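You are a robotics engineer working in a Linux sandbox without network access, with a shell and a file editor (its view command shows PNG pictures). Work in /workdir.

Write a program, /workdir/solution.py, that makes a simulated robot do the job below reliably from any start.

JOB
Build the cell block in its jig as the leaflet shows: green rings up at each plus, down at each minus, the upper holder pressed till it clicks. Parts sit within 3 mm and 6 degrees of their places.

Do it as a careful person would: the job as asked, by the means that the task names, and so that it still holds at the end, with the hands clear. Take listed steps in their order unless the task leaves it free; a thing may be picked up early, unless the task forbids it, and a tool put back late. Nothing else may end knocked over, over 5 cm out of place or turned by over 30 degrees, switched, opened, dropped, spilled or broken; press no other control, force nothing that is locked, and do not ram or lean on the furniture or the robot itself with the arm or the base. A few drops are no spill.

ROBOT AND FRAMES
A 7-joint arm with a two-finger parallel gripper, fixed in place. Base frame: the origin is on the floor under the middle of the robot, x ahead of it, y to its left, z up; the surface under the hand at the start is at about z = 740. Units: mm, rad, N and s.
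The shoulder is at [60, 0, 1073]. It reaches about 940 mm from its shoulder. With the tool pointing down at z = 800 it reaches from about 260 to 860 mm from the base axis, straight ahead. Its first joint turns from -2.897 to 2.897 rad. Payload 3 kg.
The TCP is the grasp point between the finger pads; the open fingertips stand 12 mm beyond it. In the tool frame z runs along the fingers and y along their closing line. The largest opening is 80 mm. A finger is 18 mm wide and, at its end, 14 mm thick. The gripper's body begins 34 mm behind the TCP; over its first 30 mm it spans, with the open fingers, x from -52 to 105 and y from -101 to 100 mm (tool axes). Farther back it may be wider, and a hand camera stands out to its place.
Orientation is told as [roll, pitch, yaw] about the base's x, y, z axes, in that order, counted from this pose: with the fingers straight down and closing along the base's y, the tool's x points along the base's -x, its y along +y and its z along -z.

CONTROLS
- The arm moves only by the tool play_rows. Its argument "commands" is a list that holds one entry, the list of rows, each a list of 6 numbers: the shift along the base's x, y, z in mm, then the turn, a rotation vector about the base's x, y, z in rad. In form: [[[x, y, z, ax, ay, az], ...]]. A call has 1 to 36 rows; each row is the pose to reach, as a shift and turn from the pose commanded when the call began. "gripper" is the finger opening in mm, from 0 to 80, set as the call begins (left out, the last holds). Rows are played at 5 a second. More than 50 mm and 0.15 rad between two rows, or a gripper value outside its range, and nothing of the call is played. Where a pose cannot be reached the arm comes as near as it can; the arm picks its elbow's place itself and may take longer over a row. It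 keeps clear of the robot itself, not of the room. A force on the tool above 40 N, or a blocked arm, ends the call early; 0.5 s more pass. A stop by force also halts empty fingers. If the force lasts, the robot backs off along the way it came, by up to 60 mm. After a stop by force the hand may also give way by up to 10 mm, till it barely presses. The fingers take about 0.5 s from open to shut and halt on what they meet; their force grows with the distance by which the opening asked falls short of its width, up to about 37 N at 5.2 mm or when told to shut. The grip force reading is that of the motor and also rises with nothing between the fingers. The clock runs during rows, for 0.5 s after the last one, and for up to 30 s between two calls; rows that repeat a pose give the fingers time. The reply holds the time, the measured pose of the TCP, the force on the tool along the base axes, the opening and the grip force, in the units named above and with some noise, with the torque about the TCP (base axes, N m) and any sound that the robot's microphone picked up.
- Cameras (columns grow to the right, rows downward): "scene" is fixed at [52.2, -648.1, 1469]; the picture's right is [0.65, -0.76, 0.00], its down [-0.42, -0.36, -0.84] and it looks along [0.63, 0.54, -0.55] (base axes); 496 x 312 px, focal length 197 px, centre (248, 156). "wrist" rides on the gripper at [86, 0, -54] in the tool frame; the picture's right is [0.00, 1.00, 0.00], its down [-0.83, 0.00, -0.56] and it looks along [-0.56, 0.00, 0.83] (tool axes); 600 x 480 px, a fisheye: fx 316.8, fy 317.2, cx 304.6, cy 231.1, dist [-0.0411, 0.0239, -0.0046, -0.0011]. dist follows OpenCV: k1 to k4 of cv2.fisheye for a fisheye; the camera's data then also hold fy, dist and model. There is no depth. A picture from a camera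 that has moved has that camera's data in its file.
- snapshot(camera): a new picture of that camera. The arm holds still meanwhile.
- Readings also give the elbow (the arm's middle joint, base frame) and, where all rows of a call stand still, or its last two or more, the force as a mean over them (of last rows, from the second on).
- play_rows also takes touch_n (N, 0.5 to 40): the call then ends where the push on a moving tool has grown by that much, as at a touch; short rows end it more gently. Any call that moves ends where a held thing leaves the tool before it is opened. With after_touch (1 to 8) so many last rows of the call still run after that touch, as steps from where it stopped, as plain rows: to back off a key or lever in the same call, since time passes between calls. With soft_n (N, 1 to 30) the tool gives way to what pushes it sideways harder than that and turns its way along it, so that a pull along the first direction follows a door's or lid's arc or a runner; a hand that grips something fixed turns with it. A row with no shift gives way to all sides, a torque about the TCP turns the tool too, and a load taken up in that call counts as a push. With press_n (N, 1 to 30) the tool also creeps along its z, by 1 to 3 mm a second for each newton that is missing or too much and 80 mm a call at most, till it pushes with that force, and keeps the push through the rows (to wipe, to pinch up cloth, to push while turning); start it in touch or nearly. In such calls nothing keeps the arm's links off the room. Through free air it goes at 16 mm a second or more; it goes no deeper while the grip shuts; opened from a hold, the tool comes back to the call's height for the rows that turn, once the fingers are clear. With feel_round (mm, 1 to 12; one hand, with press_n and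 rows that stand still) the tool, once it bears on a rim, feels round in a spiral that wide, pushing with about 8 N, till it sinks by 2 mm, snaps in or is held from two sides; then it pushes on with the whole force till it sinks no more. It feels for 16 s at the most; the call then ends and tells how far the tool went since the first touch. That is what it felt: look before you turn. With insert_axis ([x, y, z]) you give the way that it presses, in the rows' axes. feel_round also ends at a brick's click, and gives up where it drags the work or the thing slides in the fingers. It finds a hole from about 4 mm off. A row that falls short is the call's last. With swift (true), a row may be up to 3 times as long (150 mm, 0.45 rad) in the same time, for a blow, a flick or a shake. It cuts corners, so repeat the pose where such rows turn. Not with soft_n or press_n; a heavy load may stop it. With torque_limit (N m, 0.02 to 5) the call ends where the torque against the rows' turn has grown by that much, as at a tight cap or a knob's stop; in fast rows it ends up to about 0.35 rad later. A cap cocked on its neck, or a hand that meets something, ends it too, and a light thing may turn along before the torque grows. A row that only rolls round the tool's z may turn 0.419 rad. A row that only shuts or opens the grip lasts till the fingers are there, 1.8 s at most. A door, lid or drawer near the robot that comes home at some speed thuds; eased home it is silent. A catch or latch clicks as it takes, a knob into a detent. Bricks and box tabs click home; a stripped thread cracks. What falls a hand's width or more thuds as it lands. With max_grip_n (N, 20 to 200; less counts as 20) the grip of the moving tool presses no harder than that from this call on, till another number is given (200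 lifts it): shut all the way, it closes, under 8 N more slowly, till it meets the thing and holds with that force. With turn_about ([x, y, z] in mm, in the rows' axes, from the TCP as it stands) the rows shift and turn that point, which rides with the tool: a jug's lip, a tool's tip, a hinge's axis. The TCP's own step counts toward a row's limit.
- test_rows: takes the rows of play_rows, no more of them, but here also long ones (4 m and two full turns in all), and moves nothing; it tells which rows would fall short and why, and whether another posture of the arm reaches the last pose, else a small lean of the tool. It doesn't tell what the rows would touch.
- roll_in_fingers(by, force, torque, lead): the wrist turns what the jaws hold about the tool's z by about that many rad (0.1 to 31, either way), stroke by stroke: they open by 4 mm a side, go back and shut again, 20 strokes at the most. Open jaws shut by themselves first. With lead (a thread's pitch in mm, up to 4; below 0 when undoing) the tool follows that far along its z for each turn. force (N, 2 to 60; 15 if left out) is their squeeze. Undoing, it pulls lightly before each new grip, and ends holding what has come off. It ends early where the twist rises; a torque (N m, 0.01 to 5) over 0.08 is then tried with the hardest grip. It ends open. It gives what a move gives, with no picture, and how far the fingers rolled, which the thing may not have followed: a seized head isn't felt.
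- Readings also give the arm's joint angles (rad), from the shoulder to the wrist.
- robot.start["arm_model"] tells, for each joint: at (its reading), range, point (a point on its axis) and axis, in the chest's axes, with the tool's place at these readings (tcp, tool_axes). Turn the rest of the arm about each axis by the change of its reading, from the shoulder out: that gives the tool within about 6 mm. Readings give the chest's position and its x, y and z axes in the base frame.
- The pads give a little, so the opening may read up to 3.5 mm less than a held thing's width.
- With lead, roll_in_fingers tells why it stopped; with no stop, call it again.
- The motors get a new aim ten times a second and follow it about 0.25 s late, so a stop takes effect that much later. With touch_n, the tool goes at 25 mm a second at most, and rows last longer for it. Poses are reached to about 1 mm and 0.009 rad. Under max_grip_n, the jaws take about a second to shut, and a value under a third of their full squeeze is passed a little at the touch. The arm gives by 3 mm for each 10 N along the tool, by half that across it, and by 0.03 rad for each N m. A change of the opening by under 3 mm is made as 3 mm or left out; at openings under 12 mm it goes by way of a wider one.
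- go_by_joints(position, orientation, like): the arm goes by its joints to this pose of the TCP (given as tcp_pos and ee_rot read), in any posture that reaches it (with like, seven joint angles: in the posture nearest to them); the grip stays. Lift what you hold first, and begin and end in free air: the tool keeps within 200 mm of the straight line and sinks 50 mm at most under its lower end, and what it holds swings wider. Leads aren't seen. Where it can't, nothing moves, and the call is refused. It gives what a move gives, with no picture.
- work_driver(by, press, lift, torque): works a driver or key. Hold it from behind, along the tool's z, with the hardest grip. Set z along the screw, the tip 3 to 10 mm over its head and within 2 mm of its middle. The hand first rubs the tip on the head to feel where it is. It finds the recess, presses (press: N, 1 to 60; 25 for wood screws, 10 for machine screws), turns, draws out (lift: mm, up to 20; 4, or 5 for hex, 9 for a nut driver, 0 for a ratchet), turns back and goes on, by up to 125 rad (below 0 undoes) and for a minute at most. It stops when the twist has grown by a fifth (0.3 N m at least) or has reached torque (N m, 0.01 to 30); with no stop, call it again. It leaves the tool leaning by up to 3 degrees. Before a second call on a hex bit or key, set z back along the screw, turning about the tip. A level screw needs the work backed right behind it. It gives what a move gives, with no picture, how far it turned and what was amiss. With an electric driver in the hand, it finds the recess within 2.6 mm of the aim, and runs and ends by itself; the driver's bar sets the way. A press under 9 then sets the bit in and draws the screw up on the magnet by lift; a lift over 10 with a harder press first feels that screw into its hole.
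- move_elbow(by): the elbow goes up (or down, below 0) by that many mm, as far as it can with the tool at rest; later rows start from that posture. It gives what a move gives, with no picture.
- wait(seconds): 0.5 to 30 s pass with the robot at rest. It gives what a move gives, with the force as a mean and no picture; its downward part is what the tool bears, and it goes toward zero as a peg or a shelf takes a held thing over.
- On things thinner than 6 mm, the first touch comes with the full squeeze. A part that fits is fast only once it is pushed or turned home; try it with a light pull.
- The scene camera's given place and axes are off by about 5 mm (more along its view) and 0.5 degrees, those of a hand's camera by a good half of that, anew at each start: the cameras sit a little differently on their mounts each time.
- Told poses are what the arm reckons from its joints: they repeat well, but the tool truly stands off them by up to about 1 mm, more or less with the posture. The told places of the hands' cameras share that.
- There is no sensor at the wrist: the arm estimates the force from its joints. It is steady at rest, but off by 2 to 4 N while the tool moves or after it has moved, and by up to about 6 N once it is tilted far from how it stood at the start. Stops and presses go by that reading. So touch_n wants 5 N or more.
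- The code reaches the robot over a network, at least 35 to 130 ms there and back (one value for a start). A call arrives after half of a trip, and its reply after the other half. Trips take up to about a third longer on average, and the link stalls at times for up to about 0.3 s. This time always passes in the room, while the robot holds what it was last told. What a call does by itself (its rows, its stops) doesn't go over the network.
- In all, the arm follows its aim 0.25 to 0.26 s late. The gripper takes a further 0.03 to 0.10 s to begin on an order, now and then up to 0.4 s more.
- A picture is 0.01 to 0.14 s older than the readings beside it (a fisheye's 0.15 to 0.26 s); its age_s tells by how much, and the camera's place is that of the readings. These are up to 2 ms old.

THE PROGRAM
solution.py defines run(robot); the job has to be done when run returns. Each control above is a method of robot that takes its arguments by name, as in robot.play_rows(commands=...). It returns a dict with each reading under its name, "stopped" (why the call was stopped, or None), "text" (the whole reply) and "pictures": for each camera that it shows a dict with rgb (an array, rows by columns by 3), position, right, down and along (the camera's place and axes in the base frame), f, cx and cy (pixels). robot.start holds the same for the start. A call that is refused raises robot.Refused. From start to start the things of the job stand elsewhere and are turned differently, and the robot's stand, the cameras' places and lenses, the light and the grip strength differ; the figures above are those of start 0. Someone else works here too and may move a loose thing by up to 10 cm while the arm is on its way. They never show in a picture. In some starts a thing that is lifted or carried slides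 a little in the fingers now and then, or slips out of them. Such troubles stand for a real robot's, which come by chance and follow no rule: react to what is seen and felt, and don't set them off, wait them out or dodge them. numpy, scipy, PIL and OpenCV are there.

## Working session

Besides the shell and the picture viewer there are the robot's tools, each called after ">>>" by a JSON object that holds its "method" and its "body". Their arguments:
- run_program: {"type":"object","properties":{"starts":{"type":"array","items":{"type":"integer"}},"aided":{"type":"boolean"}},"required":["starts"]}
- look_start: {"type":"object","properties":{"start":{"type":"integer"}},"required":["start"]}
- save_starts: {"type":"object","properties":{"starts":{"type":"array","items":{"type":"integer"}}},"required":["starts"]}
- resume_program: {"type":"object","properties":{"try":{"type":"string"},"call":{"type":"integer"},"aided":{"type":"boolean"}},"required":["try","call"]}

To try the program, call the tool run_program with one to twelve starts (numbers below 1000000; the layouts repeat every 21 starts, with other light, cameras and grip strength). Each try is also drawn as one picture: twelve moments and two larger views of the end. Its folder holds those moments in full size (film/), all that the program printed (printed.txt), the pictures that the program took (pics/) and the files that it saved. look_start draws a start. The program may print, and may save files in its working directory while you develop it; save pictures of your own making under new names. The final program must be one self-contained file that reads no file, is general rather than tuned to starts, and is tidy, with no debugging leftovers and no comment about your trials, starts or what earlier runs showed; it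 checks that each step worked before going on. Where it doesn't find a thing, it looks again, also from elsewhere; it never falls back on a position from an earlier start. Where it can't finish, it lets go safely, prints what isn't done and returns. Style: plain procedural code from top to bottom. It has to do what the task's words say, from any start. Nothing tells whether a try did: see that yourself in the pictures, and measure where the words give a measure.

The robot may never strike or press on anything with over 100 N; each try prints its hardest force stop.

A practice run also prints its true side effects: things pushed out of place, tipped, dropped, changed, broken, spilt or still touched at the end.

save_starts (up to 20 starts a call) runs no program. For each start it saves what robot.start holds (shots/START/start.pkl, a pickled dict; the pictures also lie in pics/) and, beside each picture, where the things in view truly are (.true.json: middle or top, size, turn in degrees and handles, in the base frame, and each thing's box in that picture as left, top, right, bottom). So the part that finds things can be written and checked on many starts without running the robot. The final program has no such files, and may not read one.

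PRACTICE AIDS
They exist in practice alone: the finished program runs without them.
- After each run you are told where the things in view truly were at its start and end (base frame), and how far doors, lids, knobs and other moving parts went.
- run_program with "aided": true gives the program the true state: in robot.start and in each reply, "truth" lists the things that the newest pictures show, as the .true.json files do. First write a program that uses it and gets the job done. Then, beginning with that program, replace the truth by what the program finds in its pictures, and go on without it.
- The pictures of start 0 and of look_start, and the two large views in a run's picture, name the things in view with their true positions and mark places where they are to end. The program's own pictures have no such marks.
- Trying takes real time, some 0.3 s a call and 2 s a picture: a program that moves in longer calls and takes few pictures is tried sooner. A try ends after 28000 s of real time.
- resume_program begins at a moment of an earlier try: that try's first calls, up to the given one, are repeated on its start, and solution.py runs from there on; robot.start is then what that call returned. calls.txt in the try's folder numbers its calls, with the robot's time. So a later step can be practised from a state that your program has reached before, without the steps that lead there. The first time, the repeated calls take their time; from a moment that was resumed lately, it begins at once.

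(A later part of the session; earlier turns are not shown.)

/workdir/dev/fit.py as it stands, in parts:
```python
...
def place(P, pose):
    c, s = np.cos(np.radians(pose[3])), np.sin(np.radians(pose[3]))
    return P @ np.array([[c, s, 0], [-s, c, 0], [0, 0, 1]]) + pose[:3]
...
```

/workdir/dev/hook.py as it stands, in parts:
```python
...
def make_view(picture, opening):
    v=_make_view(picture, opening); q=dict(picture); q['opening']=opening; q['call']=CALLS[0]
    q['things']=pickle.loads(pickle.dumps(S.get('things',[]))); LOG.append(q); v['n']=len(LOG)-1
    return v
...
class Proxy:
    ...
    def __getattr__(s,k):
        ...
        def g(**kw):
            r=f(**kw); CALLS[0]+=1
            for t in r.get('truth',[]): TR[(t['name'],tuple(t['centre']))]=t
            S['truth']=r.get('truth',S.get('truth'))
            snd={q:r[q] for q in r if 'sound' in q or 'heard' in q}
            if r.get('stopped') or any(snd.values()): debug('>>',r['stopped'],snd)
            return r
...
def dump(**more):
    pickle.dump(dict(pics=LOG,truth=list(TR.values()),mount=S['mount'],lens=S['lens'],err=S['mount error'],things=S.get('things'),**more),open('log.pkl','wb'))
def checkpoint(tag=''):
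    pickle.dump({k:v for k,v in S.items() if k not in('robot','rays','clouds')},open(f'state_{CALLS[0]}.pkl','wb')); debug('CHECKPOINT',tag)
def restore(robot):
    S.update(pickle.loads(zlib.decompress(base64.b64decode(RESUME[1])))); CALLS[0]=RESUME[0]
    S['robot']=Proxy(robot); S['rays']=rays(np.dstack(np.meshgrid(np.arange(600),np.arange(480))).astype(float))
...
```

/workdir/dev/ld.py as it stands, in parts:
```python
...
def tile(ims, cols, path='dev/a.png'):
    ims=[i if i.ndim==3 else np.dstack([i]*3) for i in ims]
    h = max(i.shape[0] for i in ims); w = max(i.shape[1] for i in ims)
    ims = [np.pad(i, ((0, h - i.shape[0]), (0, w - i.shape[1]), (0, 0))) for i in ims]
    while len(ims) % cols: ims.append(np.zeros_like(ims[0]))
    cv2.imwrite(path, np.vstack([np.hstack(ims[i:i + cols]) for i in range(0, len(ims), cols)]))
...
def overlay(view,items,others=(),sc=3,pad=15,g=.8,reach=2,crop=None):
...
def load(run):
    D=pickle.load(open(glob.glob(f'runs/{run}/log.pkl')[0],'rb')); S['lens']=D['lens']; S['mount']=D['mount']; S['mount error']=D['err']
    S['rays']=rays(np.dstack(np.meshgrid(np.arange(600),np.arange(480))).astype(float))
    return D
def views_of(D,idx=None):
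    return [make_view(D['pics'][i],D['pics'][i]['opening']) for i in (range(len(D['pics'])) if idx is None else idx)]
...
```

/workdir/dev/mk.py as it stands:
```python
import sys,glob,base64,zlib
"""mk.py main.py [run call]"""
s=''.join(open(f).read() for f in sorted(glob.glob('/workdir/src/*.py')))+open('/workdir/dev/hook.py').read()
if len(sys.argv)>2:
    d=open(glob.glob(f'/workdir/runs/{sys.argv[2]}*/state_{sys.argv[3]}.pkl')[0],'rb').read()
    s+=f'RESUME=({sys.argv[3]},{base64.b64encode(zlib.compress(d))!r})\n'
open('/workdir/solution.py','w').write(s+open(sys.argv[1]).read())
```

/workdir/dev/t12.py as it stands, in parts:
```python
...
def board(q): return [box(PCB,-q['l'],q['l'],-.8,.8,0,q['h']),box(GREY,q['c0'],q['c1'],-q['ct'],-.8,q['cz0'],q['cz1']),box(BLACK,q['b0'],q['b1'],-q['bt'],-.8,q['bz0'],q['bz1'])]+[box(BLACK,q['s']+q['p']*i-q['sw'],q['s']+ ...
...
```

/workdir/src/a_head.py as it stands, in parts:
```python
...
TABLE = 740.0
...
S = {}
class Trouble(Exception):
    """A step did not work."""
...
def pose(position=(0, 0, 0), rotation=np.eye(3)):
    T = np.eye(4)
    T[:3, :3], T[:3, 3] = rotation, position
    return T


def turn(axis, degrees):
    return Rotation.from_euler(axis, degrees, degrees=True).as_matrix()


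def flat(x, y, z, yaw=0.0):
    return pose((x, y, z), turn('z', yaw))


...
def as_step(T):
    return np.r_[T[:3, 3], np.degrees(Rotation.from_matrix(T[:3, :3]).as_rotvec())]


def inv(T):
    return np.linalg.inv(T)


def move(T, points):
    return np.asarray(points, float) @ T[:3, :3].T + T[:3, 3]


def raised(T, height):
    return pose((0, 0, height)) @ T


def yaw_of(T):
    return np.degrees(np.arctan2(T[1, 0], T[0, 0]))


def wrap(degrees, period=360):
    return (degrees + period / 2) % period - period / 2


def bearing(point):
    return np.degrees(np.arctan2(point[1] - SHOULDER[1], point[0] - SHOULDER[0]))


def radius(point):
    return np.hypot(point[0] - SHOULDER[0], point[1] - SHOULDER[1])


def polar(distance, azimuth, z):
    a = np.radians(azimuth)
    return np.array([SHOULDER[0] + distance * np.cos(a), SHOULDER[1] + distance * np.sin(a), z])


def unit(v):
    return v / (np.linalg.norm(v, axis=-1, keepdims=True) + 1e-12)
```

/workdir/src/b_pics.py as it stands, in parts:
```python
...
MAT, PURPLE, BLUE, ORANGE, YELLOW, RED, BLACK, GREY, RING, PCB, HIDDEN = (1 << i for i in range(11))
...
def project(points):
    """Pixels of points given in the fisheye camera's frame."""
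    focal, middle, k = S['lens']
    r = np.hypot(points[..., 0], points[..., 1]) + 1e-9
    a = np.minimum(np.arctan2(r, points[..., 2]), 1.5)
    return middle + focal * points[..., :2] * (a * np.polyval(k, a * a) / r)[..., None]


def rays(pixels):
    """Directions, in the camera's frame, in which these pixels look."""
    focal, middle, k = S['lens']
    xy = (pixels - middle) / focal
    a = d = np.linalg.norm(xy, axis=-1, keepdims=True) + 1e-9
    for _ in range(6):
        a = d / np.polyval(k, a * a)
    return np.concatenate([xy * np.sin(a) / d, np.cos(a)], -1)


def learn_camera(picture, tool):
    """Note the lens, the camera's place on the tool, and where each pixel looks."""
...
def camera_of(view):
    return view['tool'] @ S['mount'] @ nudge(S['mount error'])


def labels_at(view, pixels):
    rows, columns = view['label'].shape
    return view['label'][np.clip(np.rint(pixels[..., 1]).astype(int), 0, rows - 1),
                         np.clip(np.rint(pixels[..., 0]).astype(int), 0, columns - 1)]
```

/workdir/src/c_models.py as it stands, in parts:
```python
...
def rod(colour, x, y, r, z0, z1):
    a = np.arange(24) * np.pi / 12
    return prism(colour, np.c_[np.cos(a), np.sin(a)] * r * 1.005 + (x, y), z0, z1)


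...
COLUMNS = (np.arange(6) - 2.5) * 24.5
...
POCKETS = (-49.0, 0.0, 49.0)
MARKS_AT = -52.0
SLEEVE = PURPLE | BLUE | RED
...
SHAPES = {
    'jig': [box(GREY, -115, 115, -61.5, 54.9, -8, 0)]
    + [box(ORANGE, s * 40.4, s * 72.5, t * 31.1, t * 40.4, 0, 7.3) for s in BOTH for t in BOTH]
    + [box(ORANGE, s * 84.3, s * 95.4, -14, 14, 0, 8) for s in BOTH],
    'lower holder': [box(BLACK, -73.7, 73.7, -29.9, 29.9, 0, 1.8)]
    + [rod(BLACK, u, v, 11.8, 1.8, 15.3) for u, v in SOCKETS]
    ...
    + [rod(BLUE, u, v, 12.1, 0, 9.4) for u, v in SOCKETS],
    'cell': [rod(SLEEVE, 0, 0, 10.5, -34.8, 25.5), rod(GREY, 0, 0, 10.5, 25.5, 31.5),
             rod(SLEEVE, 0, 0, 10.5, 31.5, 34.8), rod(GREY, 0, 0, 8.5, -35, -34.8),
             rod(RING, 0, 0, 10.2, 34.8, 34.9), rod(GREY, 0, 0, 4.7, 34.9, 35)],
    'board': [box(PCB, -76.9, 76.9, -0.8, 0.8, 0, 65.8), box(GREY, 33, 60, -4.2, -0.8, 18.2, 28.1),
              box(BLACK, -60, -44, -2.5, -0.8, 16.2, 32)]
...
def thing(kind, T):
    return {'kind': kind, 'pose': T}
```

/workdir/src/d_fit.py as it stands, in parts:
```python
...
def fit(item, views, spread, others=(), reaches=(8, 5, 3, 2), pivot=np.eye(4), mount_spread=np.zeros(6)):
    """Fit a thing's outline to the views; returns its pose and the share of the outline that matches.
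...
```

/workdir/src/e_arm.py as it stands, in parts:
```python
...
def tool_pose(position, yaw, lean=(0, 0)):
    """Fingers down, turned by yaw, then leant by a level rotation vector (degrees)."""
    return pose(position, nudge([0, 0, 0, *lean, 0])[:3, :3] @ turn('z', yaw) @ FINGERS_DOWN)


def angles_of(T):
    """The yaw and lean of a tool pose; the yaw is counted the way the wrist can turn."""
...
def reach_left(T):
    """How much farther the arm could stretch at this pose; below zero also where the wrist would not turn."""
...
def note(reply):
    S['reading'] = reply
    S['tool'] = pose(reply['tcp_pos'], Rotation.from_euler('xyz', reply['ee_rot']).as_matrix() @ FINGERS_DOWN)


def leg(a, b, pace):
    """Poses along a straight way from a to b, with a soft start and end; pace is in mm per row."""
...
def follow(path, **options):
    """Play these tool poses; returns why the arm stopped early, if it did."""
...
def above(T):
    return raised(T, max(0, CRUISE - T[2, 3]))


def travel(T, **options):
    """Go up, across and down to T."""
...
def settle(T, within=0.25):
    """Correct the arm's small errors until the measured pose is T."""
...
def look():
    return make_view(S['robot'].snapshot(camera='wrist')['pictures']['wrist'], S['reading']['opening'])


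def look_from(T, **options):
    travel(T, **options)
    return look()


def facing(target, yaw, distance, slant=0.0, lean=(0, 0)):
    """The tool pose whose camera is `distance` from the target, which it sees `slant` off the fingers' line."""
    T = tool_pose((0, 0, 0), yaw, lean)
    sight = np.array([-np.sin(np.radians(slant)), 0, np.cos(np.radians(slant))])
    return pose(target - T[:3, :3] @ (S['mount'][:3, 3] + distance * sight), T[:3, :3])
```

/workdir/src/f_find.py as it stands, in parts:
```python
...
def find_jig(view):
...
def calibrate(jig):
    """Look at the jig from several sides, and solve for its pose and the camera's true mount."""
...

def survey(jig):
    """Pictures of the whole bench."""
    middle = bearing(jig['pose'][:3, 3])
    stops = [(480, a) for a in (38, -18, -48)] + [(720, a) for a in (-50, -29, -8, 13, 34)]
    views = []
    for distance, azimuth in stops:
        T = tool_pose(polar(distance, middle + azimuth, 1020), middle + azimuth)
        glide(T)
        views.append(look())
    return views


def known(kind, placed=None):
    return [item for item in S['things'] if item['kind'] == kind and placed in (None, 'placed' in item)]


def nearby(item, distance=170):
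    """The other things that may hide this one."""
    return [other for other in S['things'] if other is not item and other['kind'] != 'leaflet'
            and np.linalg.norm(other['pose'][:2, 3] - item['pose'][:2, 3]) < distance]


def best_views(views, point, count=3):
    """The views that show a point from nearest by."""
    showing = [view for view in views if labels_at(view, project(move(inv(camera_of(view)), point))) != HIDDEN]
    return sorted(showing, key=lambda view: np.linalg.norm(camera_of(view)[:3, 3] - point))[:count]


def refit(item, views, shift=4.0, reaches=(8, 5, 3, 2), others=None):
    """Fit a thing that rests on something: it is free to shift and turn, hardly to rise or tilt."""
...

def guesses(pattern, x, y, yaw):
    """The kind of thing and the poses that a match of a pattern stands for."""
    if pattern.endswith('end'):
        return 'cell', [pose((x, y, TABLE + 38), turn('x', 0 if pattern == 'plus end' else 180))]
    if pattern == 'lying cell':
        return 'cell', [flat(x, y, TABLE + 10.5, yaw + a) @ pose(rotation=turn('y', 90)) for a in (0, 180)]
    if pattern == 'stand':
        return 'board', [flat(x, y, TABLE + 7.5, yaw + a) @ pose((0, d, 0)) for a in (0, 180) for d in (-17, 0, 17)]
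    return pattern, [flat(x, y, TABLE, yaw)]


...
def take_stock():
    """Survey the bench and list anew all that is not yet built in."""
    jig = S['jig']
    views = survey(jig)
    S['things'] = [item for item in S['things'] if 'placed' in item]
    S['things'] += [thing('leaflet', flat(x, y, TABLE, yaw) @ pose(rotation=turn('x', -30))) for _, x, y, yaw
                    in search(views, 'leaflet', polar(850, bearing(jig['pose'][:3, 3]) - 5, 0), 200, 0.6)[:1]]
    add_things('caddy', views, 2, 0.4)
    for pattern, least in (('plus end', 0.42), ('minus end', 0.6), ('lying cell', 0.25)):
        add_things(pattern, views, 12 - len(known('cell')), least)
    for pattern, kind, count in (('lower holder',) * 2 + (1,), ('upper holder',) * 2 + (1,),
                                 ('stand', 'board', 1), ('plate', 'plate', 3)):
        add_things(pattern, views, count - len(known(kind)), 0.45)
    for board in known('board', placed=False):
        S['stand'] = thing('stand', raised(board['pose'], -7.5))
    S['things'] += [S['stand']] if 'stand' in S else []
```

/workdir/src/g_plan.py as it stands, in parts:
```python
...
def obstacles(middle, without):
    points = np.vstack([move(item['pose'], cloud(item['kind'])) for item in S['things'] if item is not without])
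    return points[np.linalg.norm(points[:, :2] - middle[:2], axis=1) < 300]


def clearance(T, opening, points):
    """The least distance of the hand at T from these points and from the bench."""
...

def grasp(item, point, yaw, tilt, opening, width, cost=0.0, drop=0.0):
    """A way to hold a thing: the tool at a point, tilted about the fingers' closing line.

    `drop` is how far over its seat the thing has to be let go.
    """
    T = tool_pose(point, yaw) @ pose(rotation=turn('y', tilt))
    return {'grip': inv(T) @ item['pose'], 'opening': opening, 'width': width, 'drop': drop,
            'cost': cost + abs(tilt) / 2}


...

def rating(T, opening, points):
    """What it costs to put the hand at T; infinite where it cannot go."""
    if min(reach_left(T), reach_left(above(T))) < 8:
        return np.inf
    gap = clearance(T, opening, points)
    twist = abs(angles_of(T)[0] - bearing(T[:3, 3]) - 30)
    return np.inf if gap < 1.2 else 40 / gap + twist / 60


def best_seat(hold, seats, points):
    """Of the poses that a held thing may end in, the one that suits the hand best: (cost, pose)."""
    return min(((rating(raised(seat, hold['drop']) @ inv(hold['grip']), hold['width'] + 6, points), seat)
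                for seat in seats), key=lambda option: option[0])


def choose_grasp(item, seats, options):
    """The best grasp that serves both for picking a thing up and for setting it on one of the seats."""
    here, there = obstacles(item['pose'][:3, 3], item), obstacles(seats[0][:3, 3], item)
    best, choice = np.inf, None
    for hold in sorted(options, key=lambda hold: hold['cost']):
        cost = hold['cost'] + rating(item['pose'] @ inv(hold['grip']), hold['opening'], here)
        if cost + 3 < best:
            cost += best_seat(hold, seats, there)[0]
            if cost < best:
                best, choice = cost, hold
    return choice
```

View /workdir/dev/a.png

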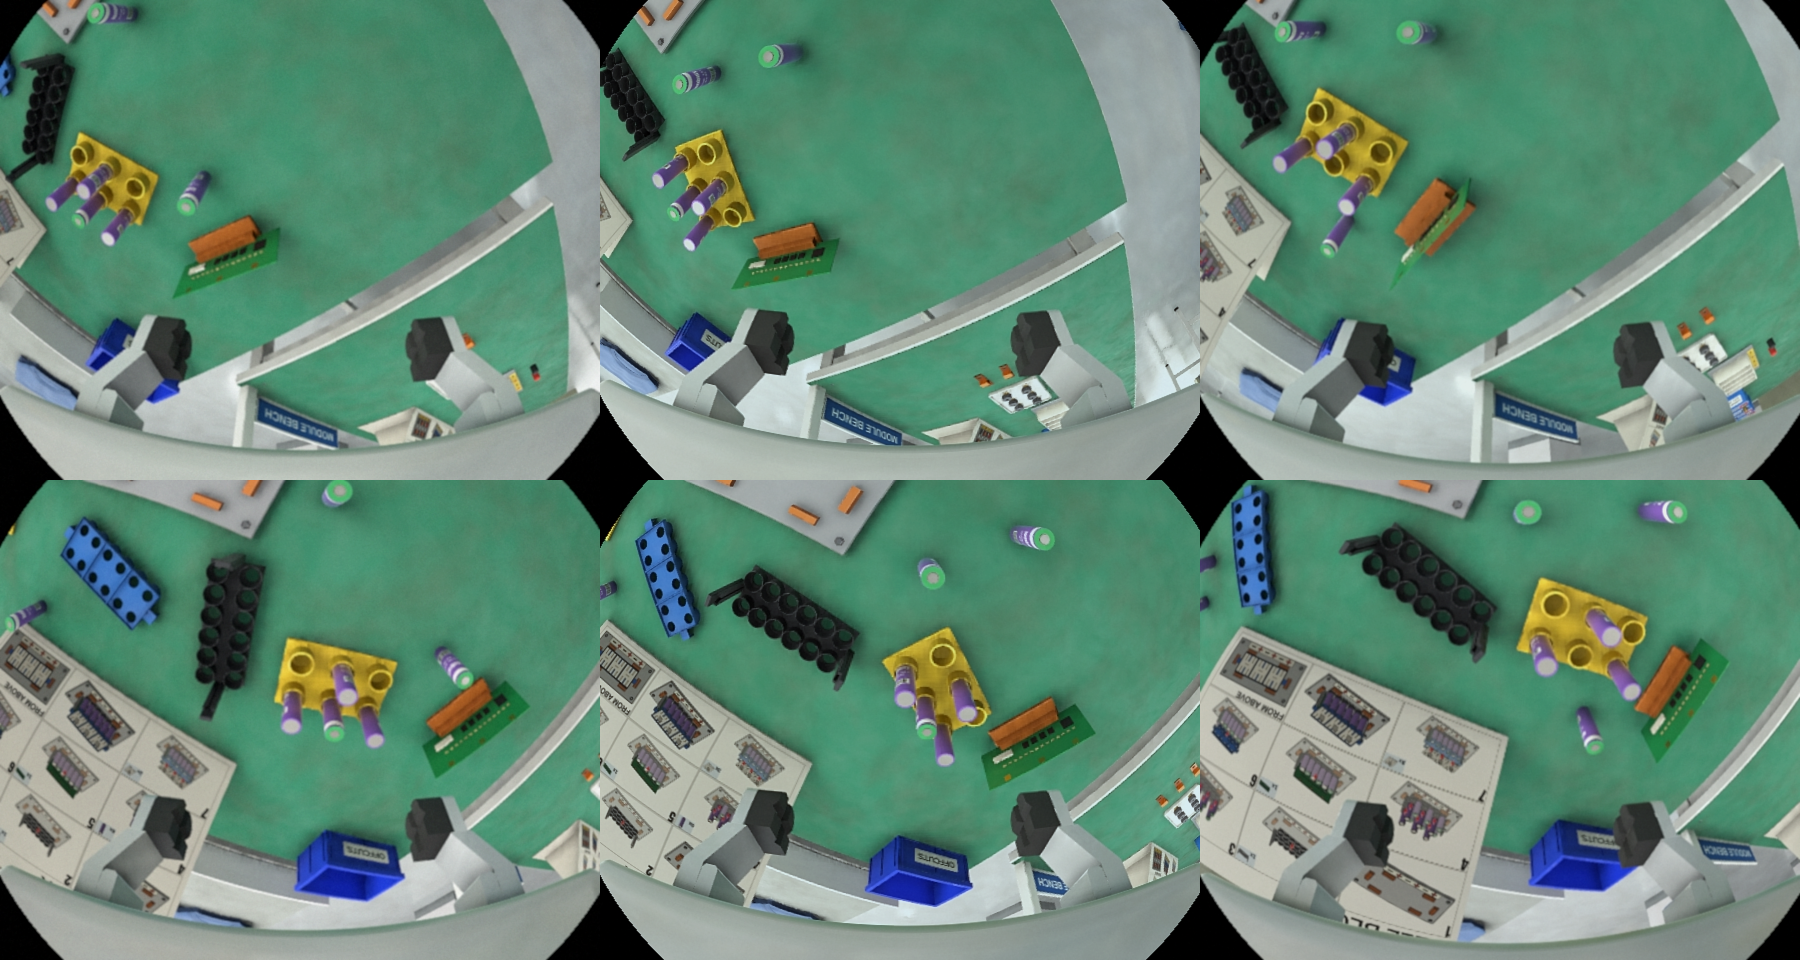

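```bash
cd /workdir; python - <<'E'
import re
p='src/c_models.py'; s=open(p).read()
a=s.index("    'cell': ["); b=s.index("    'board': [")
s=s[:a]+"""    'cell': [rod(SLEEVE, 0, 0, 10.45, -35, 25.3), rod(GREY, 0, 0, 10.5, 25.3, 32),
             rod(SLEEVE, 0, 0, 10.5, 32, 34.8), rod(GREY, 0, 0, 8.3, -35.2, -35),
             rod(RING, 0, 0, 9.9, 34.8, 34.9), rod(GREY, 0, 0, 5.1, 34.9, 35)],
"""+s[b:]
open(p,'w').write(s)

p='src/b_pics.py'; s=open(p).read()
s+='''

def colour_share(views, points, colours):
    """The share of these points, as far as the views show them, that has one of the colours."""
    label = np.concatenate([labels_at(view, project(move(inv(camera_of(view)), points))) for view in views])
    return ((label & colours) > 0).sum() / max(1, (label != HIDDEN).sum())
'''
open(p,'w').write(s)

p='src/e_arm.py'; s=open(p).read()
s=s.replace("for _ in range(6):\n        error","for _ in range(4):\n        error")
s+='''

def within_reach(T):
    """T, drawn toward the robot as far as the arm needs."""
    for _ in range(40):
        if reach_left(T) < 8:
            T = pose(polar(radius(T[:3, 3]) - 10, bearing(T[:3, 3]), T[2, 3]), T[:3, :3])
    return T
'''
open(p,'w').write(s)

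p='src/f_find.py'; s=open(p).read()
s=s.replace('''def survey(jig):''','''def read_marks(jig, views):
    """The sign of each column: 1 where the jig's strip has a red plus, else -1."""
    cross = np.array([(0, 0, 0), (3, 0, 0), (-3, 0, 0), (0, 3, 0), (0, -3, 0)])
    shares = [colour_share(views, move(jig['pose'], cross + (u, MARKS_AT, 0)), RED) for u in COLUMNS]
    debug('marks', np.array(shares))
    return [1 if share > max(shares) / 2 else -1 for share in shares]


def survey(jig):''')
s=s.replace('''def guesses(''','''def chips_seen(board, views):
    """How much more than its back a board's front shows of chips, by the face that each view sees."""
    chips = np.array([(*part['outline'].mean(0), np.mean(part['z'])) for part in SHAPES['board'][1:]])
    score = 0.0
    for view in views:
        facing_front = -unit(move(inv(board['pose']), camera_of(view)[:3, 3]) - (0, 0, 23))[1]
        points = chips * (1, 1, 1) if facing_front > 0 else chips * (-1, -1, 1)
        if abs(facing_front) > 0.3:
            score += facing_front * (colour_share([view], move(board['pose'], points), BLACK | GREY) - 0.35)
    return score


def guesses(''')
s=s.replace("chips * (1, 1, 1) if","chips if")
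s=s.replace("""    views = survey(jig)
    S['things']""","""    views = S['survey'] = survey(jig)
    S['things']""")
a=s.index("    for board in known('board', placed=False):")
s=s[:a]+'''    for board in known('board', placed=False):
        S['stand'] = thing('stand', raised(board['pose'], -7.5))
    S['things'] += [S['stand']] if 'stand' in S else []


def free_spot(without):
    """A place on the bare mat, in easy reach and far from the other things."""
    middle = bearing(S['jig']['pose'][:3, 3])
    around = np.array([(x, y, 0) for x in range(-100, 101, 25) for y in range(-100, 101, 25)])

    def merit(spot):
        room = np.linalg.norm(obstacles(spot, without)[:, :2] - spot[:2], axis=1).min(initial=170)
        bare = colour_share(best_views(S['survey'], spot, 1) or S['survey'], spot + around, MAT)
        return room + 200 * bare - abs(radius(spot) - 560) / 5 - abs(bearing(spot) - middle) / 2

    return max((polar(r, middle + a, TABLE) for r in range(440, 681, 40) for a in range(-42, 43, 6)), key=merit)
'''
open(p,'w').write(s)

p='src/g_plan.py'; s=open(p).read()
a=s.index("def grasp(item"); b=s.index("def rating(")
s=s[:a]+'''def grasp(item, point, yaw, tilt, opening, width, cost=0.0, drop=0.0, skew=0.0):
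    """A way to hold a thing: the tool at a point, tilted about the fingers' closing line.

    `drop` is how far over its seat the thing has to be let go, and `skew` how far the closing fingers turn it.
    """
    T = tool_pose(point, yaw) @ pose(rotation=turn('y', tilt))
    return {'grip': inv(T) @ item['pose'], 'opening': opening, 'width': width, 'drop': drop, 'skew': skew,
            'cost': cost + abs(tilt) / 2 + abs(skew)}


def tool_on(item, hold):
    """Where the tool has to be for this grasp."""
    T = item['pose'] @ inv(hold['grip'])
    return pose(T[:3, 3], turn('z', hold['skew']) @ T[:3, :3])


def tilts(largest):
    return [s * tilt for tilt in (0, 7, 14, 22, 30, 37, 43, 50) if tilt <= largest for s in BOTH[tilt == 0:]]


def grasps(item, roughly=False):
    """Ways to hold a thing for building it in or, `roughly`, just for bringing it nearer."""
    T, kind = item['pose'], item['kind']
    yaw = yaw_of(T)
    if kind == 'cell' and abs(T[2, 2]) < 0.7:
        along = np.degrees(np.arctan2(T[1, 2], T[0, 2]))
        return [grasp(item, T[:3, 3] + end * 30 * T[:3, 2] + (0, 0, 7), along + a, tilt, 36, 21)
                for end in BOTH for a in (0, 180) for tilt in (43, -43, 22, -22)]
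    if kind == 'cell':
        top = T[:3, 3] + 35 * T[:3, 2] * np.sign(T[2, 2])
        deep = [grasp(item, top - (0, 0, 8), a, tilt, 33, 21)
                for a in range(0, 360, 15) for tilt in tilts(50 if roughly else 30)]
        shallow = [grasp(item, top + (0, 0, 3.5), a, 0, 33, 21, 25, 8.5) for a in range(0, 360, 15)]
        return deep if roughly else deep + shallow
    if kind == 'lower holder':
        return [grasp(item, move(T, (s * 80.2, 0, 74.5)), yaw + 90 * t, tilt, 22, 4.6)
                for s in BOTH for t in BOTH for tilt in tilts(43 if roughly else 14)]
    if kind == 'upper holder':
        return [grasp(item, move(T, (x, 0, 14.5 + abs(tilt) / 15)), yaw + a, tilt, 72, 59.5, abs(x) / 3)
                for x in (0, 24.5, -24.5, 49, -49) for a in (0, 180) for tilt in tilts(37 if roughly else 22)
                if roughly or x == 0]
    if kind == 'plate':
        return [grasp(item, move(T, (0, 0, 15 + abs(tilt) / 12)), yaw + a, tilt, 26, 14 if a % 180 else 0.6,
                      a % 180 / 6, 0, skew)
                for a in range(0, 360, 90 if roughly else 180) for tilt in tilts(43 if roughly else 30)
                for skew in ((0, 15, -15, 30, -30) if roughly and a % 180 == 0 else (0,))]
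    return [grasp(item, move(T, (x, 0, 67 + abs(tilt) / 12)), yaw + a, tilt, 24, 1.6, abs(x) / 2, 16, skew)
            for x in ((0, 40, -40, 72, -72) if roughly else (0, 20, -20, 40, -40)) for a in (0, 180)
            for tilt in tilts(50 if roughly else 30) for skew in ((0, 10, -10, 18, -18, 25, -25) if roughly else (0,))]


'''+s[b:]
s=s.replace("rating(item['pose'] @ inv(hold['grip']), hold['opening'], here)","rating(tool_on(item, hold), hold['opening'], here)")
s=s.replace("raised(seat, hold['drop']) @ inv(hold['grip']), hold['width'] + 6","raised(seat, hold['drop'] + 1.5) @ inv(hold['grip']), hold['width'] + 6")
open(p,'w').write(s)
E
cat > src/h_hand.py <<'E'


# ---------------------------------------------------------------- picking and placing

# For each kind, heights over its seat: where it hovers for a last look, and where it may first touch.
HOVER = {'lower holder': 30, 'cell': 85, 'board': 90, 'upper holder': 35, 'plate': 30}
ENTRY = {'lower holder': 8, 'cell': 13.5, 'board': 70.5, 'upper holder': 10, 'plate': 3}


def backed(T, distance):
    return T @ pose((0, 0, -distance))


def locate(item, views):
    """Measure a thing where it is expected."""
    T, share = refit(item, views)
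    debug('locate', item['kind'], as_step(inv(item['pose']) @ T), round(share, 2))
    if share < 0.4:
        raise Trouble(f"the {item['kind']} is not where it was")
    item['pose'] = T


def pick(item, hold):
    """Take a last look at a thing and grip it."""
    T = tool_on(item, hold)
    yaw, *lean = angles_of(T)
    views = [look_from(within_reach(facing(T[:3, 3], yaw, 150, 8, lean)), gripper=float(hold['opening']))]
    locate(item, views)
    glide(raised(backed(tool_on(item, hold), 25), 20))
    locate(item, views + [look()])
    T = tool_on(item, hold)
    glide(backed(T, 25))
    settle(backed(T, 25), 0.4)
    glide(T, pace=5, touch_n=12)
    at = S['tool'][:3, 3]
    item['pose'] = pose(at, turn('z', hold['skew'])) @ pose(-at) @ item['pose']
    grip = inv(S['tool']) @ item['pose']
    width = fingers(0)
    debug('pick', item['kind'], as_step(inv(T) @ S['tool']), 'width', width, S['reading']['gripper_force'])
    if not -4 < width - hold['width'] < 2:
        raise Trouble(f"the fingers missed the {item['kind']}")
    S['held'], item['hold'] = item, dict(hold, grip=grip, skew=0.0)


def lift():
    glide(raised(S['aim'], 25), pace=8)


def measure_grip(item, view):
    """Find how the held thing sits in the fingers: as it was gripped, unless it has clearly slid."""
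    item['pose'] = view['tool'] @ item['hold']['grip']
    pivot = inv(item['hold']['grip'])
    fits = [fit(item, [view], spread, nearby(item), reaches, pivot) for spread, reaches in (
        ([0.15, 1, 0.2, 0.7, 0.2, 0.5], (5, 3, 2)),
        ([0.3, 1, 5, 0.7, 6, 0.5], (14, 8, 4, 2)),
        ([4, 1, 5, 1, 8, 1], (20, 10, 5, 3, 2)))]
    T, share = max(((T, share - 0.1 * k) for k, (T, share) in enumerate(fits)), key=lambda result: result[1])
    debug('grip', as_step(inv(view['tool']) @ T @ pivot), [round(float(f[1]), 2) for f in fits])
    if share < 0.3:
        raise Trouble(f"the {item['kind']} is not in the fingers as it should be")
    item['pose'], item['hold']['grip'] = T, inv(view['tool']) @ T


def lower(goal, slack):
    """Lower the hand till it touches, feeling round where that is too early; tells whether it got to the goal."""
    below = raised(goal, -2)
    follow(leg(S['aim'], below, 2) + [below] * 2, touch_n=9)
    debug('down', as_step(inv(goal) @ S['tool']), S['reading']['contact_force'])
    if S['tool'][2, 3] > goal[2, 3] + slack:
        follow([S['aim']] * 4, press_n=9, feel_round=3, insert_axis=[0, 0, -1])
        S['aim'] = S['tool']
        debug('felt', as_step(inv(goal) @ S['tool']), S['reading']['text'])
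    return S['tool'][2, 3] < goal[2, 3] + slack


def let_go():
    """Open the fingers a little and draw them off."""
    item, S['held'] = S['held'], None
    fingers(max(item.pop('hold')['width'] + 6, 12))
    lift()


def insert(item, base, seats):
    """Carry the held thing to one of its seats (poses on the thing `base`), and lower it in."""
    hold, kind = item['hold'], item['kind']
    _, seat = best_seat(hold, [base['pose'] @ seat for seat in seats], obstacles(base['pose'][:3, 3], item))
    seat = inv(base['pose']) @ seat

    def tool_at(height):
        return raised(base['pose'] @ seat, height) @ inv(hold['grip'])

    travel(tool_at(HOVER[kind]))
    for _ in range(4):
        view = look()
        measure_grip(item, view)
        T, share = refit(base, [view], 1.0, (4, 3, 2))
        debug('base', as_step(inv(base['pose']) @ T), round(share, 2))
        if share > 0.4:
            base['pose'] = T
        glide(tool_at(HOVER[kind]), tool_at(ENTRY[kind] + 3), pace=12)
        settle(tool_at(ENTRY[kind] + 3))
        debug('settled', as_step(inv(tool_at(ENTRY[kind] + 3)) @ S['tool']), S['reading']['contact_force'])
        if lower(tool_at(hold['drop']), 8.5 if kind == 'upper holder' else min(4, (ENTRY[kind] - hold['drop']) / 2)):
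            item['pose'] = base['pose'] @ seat
            return
        glide(tool_at(HOVER[kind]), pace=8)
    raise Trouble(f'the {kind} would not go in')


def set_down(item, seats):
    """Carry the held thing to one of these poses on the mat, and leave it there."""
    hold = item['hold']
    _, seat = best_seat(hold, seats, obstacles(seats[0][:3, 3], item))
    measure_grip(item, look_from(raised(seat, 40) @ inv(hold['grip'])))
    T = seat @ inv(hold['grip'])
    glide(raised(T, 40), raised(T, 8), pace=12)
    settle(raised(T, 8), 0.4)
    follow(leg(S['aim'], raised(T, -1.5), 1.5) + [raised(T, -1.5)] * 2, touch_n=8)
    debug('set down', as_step(inv(T) @ S['tool']), S['reading']['contact_force'])
    item['pose'] = seat
    let_go()


def on_the_mat(item, sign=1):
    """The poses in which a thing can be left at a free spot; a cell stands with the end of this sign up."""
    x, y, z = free_spot(item)
    rest = pose((0, 0, 35), turn('x', 90 - 90 * sign)) if item['kind'] == 'cell' else np.eye(4)
    return [flat(x, y, z, yaw) @ rest for yaw in range(0, 360, 15)]


def bring_nearer(item, sign=1):
    """Move a thing that is too far off, hemmed in or lying to where it can be gripped properly."""
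    if item['kind'] == 'board':
        return draw_board_in(item)
    seats = on_the_mat(item, sign)
    hold = choose_grasp(item, seats, grasps(item, roughly=True))
    if hold is None:
        raise Trouble(f"the {item['kind']} is out of reach")
    debug('nearer', item['kind'], item['pose'][:3, 3], angles_of(tool_on(item, hold)), hold['skew'], seats[0][:3, 3])
    pick(item, hold)
    lift()
    set_down(item, seats)


def draw_board_in(board):
    """Slide the board, in its stand, a little toward the robot; the stand must stay near its place."""
    middle = board['pose'][:3, 3]
    nearer = polar(radius(middle) - 35, bearing(middle), middle[2])
    askew = wrap(bearing(middle) - yaw_of(board['pose']), 180)
    seat = pose(nearer, turn('z', np.clip(askew, -17, 17)) @ board['pose'][:3, :3])
    options = [dict(hold, drop=0) for hold in grasps(board, roughly=True)]
    hold = None if S.get('stand moved') else choose_grasp(board, [seat], options)
    if hold is None:
        raise Trouble('the board is out of reach')
    debug('draw in', middle, angles_of(tool_on(board, hold)), hold['skew'], inv(hold['grip'])[:3, 3])
    pick(board, hold)
    S['stand moved'] = True
    glide(pose(seat[:3, 3] * (1, 1, 0) + (0, 0, board['pose'][2, 3]), seat[:3, :3]) @ inv(board['hold']['grip']), pace=4)
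    board['pose'], S['stand']['pose'] = seat, raised(seat, -7.5)
    let_go()
E
cat > src/i_job.py <<'E'


# ---------------------------------------------------------------- the job

def leaflet_steps(signs):
    """What is built in, in order: a name, the kind of part, what it goes on, its poses there, and a cell's sign."""
    steps = [('lower holder', 'lower holder', 'jig', [flat(0, 0, 1.8, yaw) for yaw in (0, 180)], 1)]
    for sign, mark in ((1, 'plus'), (-1, 'minus')):
        steps += [(f'{mark} cell in the {row} row, column {column + 1}', 'cell', 'lower holder',
                   [flat(COLUMNS[column], v, 36.9, yaw) @ pose(rotation=turn('x', 90 - 90 * sign))
                    for yaw in range(0, 360, 15)], sign)
                  for row, v in (('far', 17.5), ('near', -17.5)) for column in range(6) if signs[column] == sign]
    steps += [('board', 'board', 'lower holder', [flat(0, 0, 2)], 1),
              ('upper holder', 'upper holder', 'lower holder', [flat(0, 0, 62.6, yaw) for yaw in (0, 180)], 1)]
    return steps + [(f'nickel plate {k + 1}', 'plate', 'upper holder', [flat(u, 0, 11.7, yaw) for yaw in (0, 180)], 1)
                    for k, u in enumerate(POCKETS)]


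def check_board_side(board):
    """Look at one face of the board, and turn its pose round if the chips are on the other side than thought."""
    middle = move(board['pose'], (0, 0, 25))
    yaw = bearing(middle) + wrap(yaw_of(board['pose']) + 90 - bearing(middle), 180)
    views = [look_from(within_reach(facing(middle, yaw, 270, 38)))]
    locate(board, views)
    score = chips_seen(board, views)
    debug('chips', score)
    if score < 0:
        board['pose'] = board['pose'] @ flat(0, 0, 0, 180)
    locate(board, views)


def choose_part(kind, seats, sign):
    """A loose part for these seats and the grasp for it. The farthest part that will do goes first."""
    parts = sorted(known(kind, placed=False), key=lambda item: -radius(item['pose'][:3, 3]))
    upright = [item for item in parts if item['pose'][2, 2] * sign > 0.7]
    lying = [item for item in parts if abs(item['pose'][2, 2]) < 0.7]
    if not upright + lying:
        raise Trouble(f'no {kind} was found')
    if kind == 'board':
        check_board_side(upright[0])
    for item in upright:
        hold = choose_grasp(item, seats, grasps(item))
        if hold is not None:
            return item, hold
    item = (lying + upright)[-1]
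    bring_nearer(item, sign)
    hold = choose_grasp(item, seats, grasps(item))
    if hold is None:
        raise Trouble(f'the {kind} cannot be gripped')
    return item, hold


def press_home(holder):
    """Press the held upper holder down till it clicks."""
    goal = raised(holder['pose'] @ inv(holder['hold']['grip']), -14)
    follow(leg(S['aim'], goal, 1) + [goal] * 2, touch_n=36)
    debug('press', as_step(inv(raised(goal, 14)) @ S['tool']), {k: v for k, v in S['reading'].items() if k != 'truth'})


def confirm(item):
    """Check by sight that a thing sits where it was put."""
    glide(raised(S['aim'], 25))
    views = [look()]
    for yaw in (60, -30, None):
        T, share = refit(item, views)
        off = move(T, (0, 0, 0)) - item['pose'][:3, 3]
        debug('placed', off, as_step(inv(item['pose']) @ T)[3:], round(share, 2))
        if share > 0.4 and np.linalg.norm(off[:2]) < 2 and abs(off[2]) < 3:
            item['placed'] = True
            return
        if yaw is not None:
            middle = item['pose'][:3, 3]
            views.append(look_from(facing(middle, bearing(middle) + yaw, 220, 20)))
    raise Trouble(f"the {item['kind']} does not sit in its place")


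def build_in(kind, base_kind, seats, sign):
    base = known(base_kind, placed=True)[0]
    item, hold = choose_part(kind, [base['pose'] @ seat for seat in seats], sign)
    debug('PART', kind, item['pose'][:3, 3], angles_of(tool_on(item, hold)), inv(hold['grip'])[:3, 3])
    pick(item, hold)
    lift()
    insert(item, base, seats)
    if kind == 'upper holder':
        press_home(item)
    let_go()
    confirm(item)
    if kind.endswith('holder') and abs(wrap(yaw_of(item['pose']) - yaw_of(base['pose']))) > 90:
        item['pose'] = item['pose'] @ flat(0, 0, 0, 180)


def clear_hand():
    """After a step went wrong: put down what is still held, and raise the hand."""
    item = S.get('held')
    if item is not None and S['reading']['opening'] > item['hold']['width'] - 4:
        glide(above(S['aim']), pace=12)
        seats = on_the_mat(item, np.sign((S['tool'] @ item['hold']['grip'])[2, 2]))
        T = best_seat(item['hold'], seats, obstacles(seats[0][:3, 3], item))[1] @ inv(item['hold']['grip'])
        travel(raised(T, 30))
        follow(leg(S['aim'], raised(T, -1.5), 3) + [raised(T, -1.5)] * 2, touch_n=8)
    S['held'] = None
    fingers(min(80, max(S['reading']['opening'] + 8, 14)))
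    glide(above(S['aim']), pace=12)


def prepare(robot):
    """Find the jig, calibrate on it and survey the bench; returns the steps to do."""
    S['robot'] = robot
    note(robot.start)
    S['aim'] = S['tool']
    learn_camera(robot.start['pictures']['wrist'], S['tool'])
    jig = S['jig'] = find_jig(make_view(robot.start['pictures']['wrist'], robot.start['opening']))
    steps = leaflet_steps(read_marks(jig, calibrate(jig)))
    jig['placed'], S['things'] = True, [jig]
    take_stock()
    return steps
E
cat > dev/main.py <<'E'
def run(robot):
    try:
        if RESUME: restore(robot)
        else:
            S['steps']=prepare(Proxy(robot)); checkpoint('stock')
        fails=0
        while S['steps'] and fails<2:
            try:
                debug('STEP',S['steps'][0][0]); build_in(*S['steps'][0][1:]); S['steps'].pop(0); fails=0; checkpoint()
            except Trouble as t:
                debug('TROUBLE',t); fails+=1; clear_hand(); take_stock(); checkpoint('stock')
        glide(above(S['aim']))
    finally: dump()
E
python - <<'E'
p='/workdir/dev/hook.py'; s=open(p).read()
s=s.replace("('robot','rays','clouds')}","('robot','rays','clouds','survey')}|{'survey':[dict(v,rgb=None) for v in S['survey']]}")
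s=s.replace("q['things']=pickle.loads(pickle.dumps(S.get('things',[])));","q['things']=pickle.loads(pickle.dumps(S.get('things',[]))); q.pop('truth',None);")
s=s.replace("if r.get('stopped') or any(snd.values()): debug('>>',r['stopped'],snd)","if (r.get('stopped') and 'as much as was asked' not in r['stopped']) or any(snd.values()) or 'click' in r['text'] or 'thud' in r['text']: debug('>>',r['stopped'],snd,r['text'][-200:] if not snd else '')")
s=s.replace("pickle.dump({k:v for k,v in S.items()","open(f'state_{CALLS[0]}.pkl','wb').write(zlib.compress(pickle.dumps({k:v for k,v in S.items()").replace(",open(f'state_{CALLS[0]}.pkl','wb')); debug","))); debug")
open(p,'w').write(s)
p='/workdir/dev/mk.py'; s=open(p).read()
s=s.replace("zlib.compress(d)","d")
open(p,'w').write(s)
E
cat > dev/t23.py <<'E'
exec(open('/workdir/dev/ld.py').read())
ST=pickle.load(open('dev/things.pkl','rb'))
def show(tag,it,h):
    if h is None: print(' ',tag,it['kind'][:3],round(radius(it['pose'][:3,3])),'NONE',end=';'); return
    T=tool_on(it,h); a=angles_of(T); print(' ',tag,it['kind'][:3],round(radius(it['pose'][:3,3])),f"y{a[0]-bearing(T[:3,3]):.0f} t{np.hypot(*a[1:]):.0f} c{h['cost']:.0f} s{h['skew']:.0f}",end=';')
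def debug(*a): pass
def check_board_side(b): pass
def pick(it,h): show('R',it,h); it['hold']=dict(h,skew=0); S['held']=it
def lift(): pass
def glide(*a,**k): pass
def fingers(*a): pass
def set_down(it,seats): it['pose']=best_seat(it['hold'],seats,obstacles(seats[0][:3,3],it))[1]; print('->',it['pose'][:2,3],end='')
for s in ST:
    S.pop('stand moved',0); D=load(f'009_start{s}'); S['survey']=views_of(D)[-8:]
    S['things']=ST[s]; S['jig']=jig=known('jig')[0]; S['stand']=known('stand')[0]; t=time.time(); print('\nSTART',s,'chips',[round(chips_seen(known('board')[0],[v]),2) for v in S['survey']])
    for name,kind,bk,seats,sign in leaflet_steps([1,-1]*3):
        base=known(bk,True)[0]
        try: it,h=choose_part(kind,[base['pose']@q for q in seats],sign)
        except Trouble as e: print('TROUBLE',e); continue
        show('',it,h); it['pose']=base['pose']@seats[0]; it['placed']=1
    print(round(time.time()-t,1))
E
python dev/t23.py
```

```text
START 0 chips [np.float64(-0.29), np.float64(0.32), np.float64(0.33), np.float64(0.33), np.float64(0.31), np.float64(0.29), np.float64(-0.46), np.float64(-0.29)]
   low 746 y83 t0 c0 s0;   cel 836 y29 t22 c11 s0;   cel 790 y34 t0 c0 s0;   cel 772 y14 t0 c0 s0;   cel 683 y57 t0 c0 s0;   cel 602 y28 t0 c0 s0;   cel 586 y31 t0 c0 s0;   cel 825 y32 t14 c7 s0;   cel 792 y28 t0 c0 s0;   cel 850 y26 t22 c11 s0;   cel 694 y31 t0 c25 s0;   cel 650 y32 t0 c25 s0;   cel 630 y54 t0 c25 s0;  R boa 885 y-34 t50 c50 s25;   boa 850 y-42 t30 c15 s0;   upp 697 y58 t22 c11 s0;   pla 675 y118 t0 c0 s0;   pla 664 y108 t0 c0 s0;   pla 515 y-31 t0 c0 s0;8.8

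START 2 chips [np.float64(0.46), np.float64(0.59), np.float64(-0.33), np.float64(-0.32), np.float64(-0.31), np.float64(0.53), np.float64(0.46), np.float64(0.31)]
   low 746 y-22 t0 c0 s0;   cel 836 y-20 t14 c7 s0;   cel 792 y23 t0 c0 s0;   cel 776 y30 t0 c0 s0;   cel 681 y24 t0 c0 s0;   cel 647 y31 t0 c0 s0;   cel 633 y37 t0 c0 s0;   cel 816 y37 t7 c4 s0;   cel 796 y26 t7 c4 s0;   cel 878 y8 t30 c15 s0;   cel 670 y-18 t0 c25 s0;   cel 644 y-42 t0 c25 s0;   cel 625 y41 t0 c25 s0;  R boa 904 y-44 t50 c86 s25;   boa 869 y130 t30 c35 s0;   upp 725 y36 t0 c0 s0;   pla 762 y43 t0 c0 s0;   pla 527 y106 t0 c0 s0;   pla 466 y112 t0 c0 s0;8.8

START 6 chips [np.float64(0.44), np.float64(-0.31), np.float64(-0.33), np.float64(-0.32), np.float64(-0.3), np.float64(-0.27), np.float64(0.42), np.float64(0.26)]
   low 805 y80 t0 c0 s0;   cel 804 y16 t7 c4 s0;   cel 787 y72 t0 c0 s0;   cel 769 y24 t0 c0 s0;   cel 696 y34 t0 c0 s0;   cel 681 y35 t0 c0 s0;   cel 572 y29 t0 c0 s0;   cel 826 y133 t14 c7 s0;   cel 786 y34 t0 c0 s0;   cel 763 y29 t0 c0 s0;   cel 716 y129 t0 c25 s0;   cel 694 y16 t0 c25 s0;   cel 671 y24 t0 c25 s0;   boa 784 y117 t0 c0 s0;   upp 750 y96 t0 c0 s0;   pla 854 y145 t30 c15 s0;   pla 748 y109 t0 c0 s0;  R pla 865 y160 t37 c18 s0;-> [451.41 400.5 ]   pla 560 y29 t0 c0 s0;9.1

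START 13 chips [np.float64(0.44), np.float64(-0.31), np.float64(-0.33), np.float64(-0.32), np.float64(-0.3), np.float64(-0.27), np.float64(0.42), np.float64(0.26)]
   low 719 y37 t0 c0 s0;   cel 797 y44 t7 c4 s0;   cel 718 y26 t0 c0 s0;   cel 658 y31 t0 c0 s0;   cel 641 y78 t0 c0 s0;TROUBLE the cell is out of reach
TROUBLE the cell is out of reach
   cel 803 y28 t7 c4 s0;   cel 755 y34 t0 c0 s0;   cel 739 y29 t0 c0 s0;   cel 702 y-24 t0 c25 s0;   cel 659 y37 t0 c0 s0;   cel 627 y29 t0 c0 s0;   boa 771 y117 t0 c0 s0;   upp 647 y86 t22 c11 s0;   pla 753 y-74 t22 c11 s0;   pla 583 y-42 t0 c0 s0;   pla 426 y118 t0 c0 s0;6.1

START 15 chips [np.float64(0.49), np.float64(-0.3), np.float64(-0.31), np.float64(-0.29), np.float64(-0.26), np.float64(-0.22), np.float64(0.35), np.float64(0.27)]
   low 747 y18 t0 c0 s0;   cel 840 y16 t22 c11 s0;   cel 766 y25 t0 c0 s0;   cel 722 y30 t0 c0 s0;   cel 693 y35 t0 c0 s0;   cel 655 y31 t0 c0 s0;   cel 554 y35 t0 c0 s0;   cel 818 y18 t7 c4 s0;   cel 801 y29 t7 c4 s0;   cel 865 y28 t30 c15 s0;   cel 704 y-1 t0 c25 s0;   cel 660 y0 t0 c25 s0;   cel 638 y37 t0 c25 s0;   boa 791 y102 t0 c0 s0;  R upp 653 y85 t7 c12 s0;-> [619.94   8.23]   upp 560 y29 t0 c0 s0;   pla 714 y44 t0 c0 s0;   pla 604 y38 t0 c0 s0;   pla 507 y73 t0 c0 s0;9.0

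START 16 chips [np.float64(0.09), np.float64(-0.28), np.float64(-0.29), np.float64(-0.32), np.float64(-0.32), np.float64(-0.3), np.float64(0.42), 0.0]
   low 700 y-32 t0 c0 s0;   cel 800 y26 t7 c4 s0;   cel 731 y26 t0 c0 s0;   cel 623 y35 t0 c0 s0;   cel 622 y23 t0 c0 s0;   cel 525 y24 t0 c0 s0;TROUBLE the cell is out of reach
   cel 794 y27 t0 c0 s0;   cel 760 y33 t0 c0 s0;   cel 733 y29 t0 c0 s0;   cel 702 y22 t0 c25 s0;   cel 660 y-6 t0 c25 s0;   cel 627 y31 t0 c0 s0;   boa 843 y144 t22 c11 s0;   upp 688 y23 t0 c0 s0;   pla 712 y50 t0 c0 s0;  R pla 874 y188 t37 c34 s0;-> [444.74 406.91]   pla 560 y118 t0 c0 s0;  R pla 878 y193 t43 c36 s0;-> [444.74 406.91]   pla 560 y118 t0 c0 s0;8.7
```

```bash
cd /workdir; cat > dev/t24.py <<'E'
exec(open('/workdir/dev/ld.py').read())
ST=pickle.load(open('dev/things.pkl','rb')); ims=[]
for s in (13,16,0):
    D=load(f'009_start{s}'); S['survey']=V=views_of(D)[-8:]; S['things']=ST[s]; S['jig']=known('jig')[0]
    its=[c for c in known('cell') if abs(c['pose'][2,2])<.7 or (c['pose'][2,2]>0 and radius(c['pose'][:3,3])>840)] if s else known('upper holder')
    for it in its:
        p=it['pose'][:3,3]; here=obstacles(p,it); G=grasps(it,True); R=[(min(reach_left(tool_on(it,h)),reach_left(above(tool_on(it,h)))),clearance(tool_on(it,h),h['opening'],here),h) for h in G]
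        print(s,p,radius(p),'leaflet',move(inv(known('leaflet')[0]['pose']@pose(rotation=turn('x',30))),p))
        seats=on_the_mat(it); 
        for r,c,h in sorted([q for q in R if q[0]>0],key=lambda q:-q[1])[:6]: print('   ',round(r),round(c,1),angles_of(tool_on(it,h))-[bearing(p),0,0],h['cost'],best_seat(h,seats,obstacles(seats[0][:3,3],it))[0])
        v=best_views(V,p,1)[0]; ims.append(overlay(v,[it]+known('leaflet'),sc=1,crop=(0,0,600,480)))
tile(ims,2)
E
python dev/t24.py
```

```text
13 [810.89 393.16 774.41] 847.5855668202526 leaflet [-359.7   -51.46   34.41]
    1 6.0 [182.36   7.   -12.12] 7.0 3.360531964428245
    0 4.4 [167.36   3.62 -13.52] 7.0 3.3601299698496225
    15 0.0 [-27.64  -0.   -22.  ] 11.0 3.358824442477257
    30 0.0 [-27.64   0.   -30.  ] 15.0 3.3582356661450614
    39 0.0 [-27.64   0.   -37.  ] 18.5 3.3577027472934535
    46 0.0 [-27.64   0.   -43.  ] 21.5 3.3572288114934974
13 [653.9  474.24 750.53] 760.0111748358121 leaflet [-448.88 -203.98   10.53]
    36 0.0 [ 98.46 -29.29 -31.48] 21.5 inf
    41 0.0 [ 98.46 -14.99 -16.11] 11.0 inf
    14 0.0 [98.46 14.99 16.11] 11.0 inf
    14 0.0 [-81.54  14.99  16.11] 11.0 inf
    41 0.0 [-81.54 -14.99 -16.11] 11.0 inf
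    35 0.0 [ 98.46 -29.29 -31.48] 21.5 3.3547063130272305
16 [807.19 438.67 774.06] 866.4457964034044 leaflet [-274.83  -76.43   34.06]
    1 4.0 [164.58   5.69 -21.25] 11.0 3.4561295675589188
    3 0.8 [179.58  11.   -19.05] 11.0 3.4555801157902266
    17 0.0 [164.58   7.76 -28.98] 15.0 3.4559871092526295
    9 0.0 [-30.42   0.   -30.  ] 15.0 3.457061514302774
    19 0.0 [-30.42   0.   -37.  ] 18.5 3.457144970115078
    25 0.0 [-30.42   0.   -43.  ] 21.5 3.457219186325889
0 [746.53 119.05 739.03] 696.7720501173577 leaflet [  73.76 -146.15   -0.97]
    73 6.2 [58.28  0.    0.  ] 16.333333333333332 3.423228819999564
    87 6.2 [58.28  0.    0.  ] 8.166666666666666 3.446617506840727
    100 6.1 [58.28  0.    0.  ] 0.0 3.445021869406861
    112 6.1 [58.28  0.    0.  ] 8.166666666666666 3.4278076181974826
    86 4.1 [58.28  6.5  -2.61] 19.833333333333332 3.4234855207812966
    59 4.1 [58.28 -6.5   2.61] 19.833333333333332 3.4229721114657403
```

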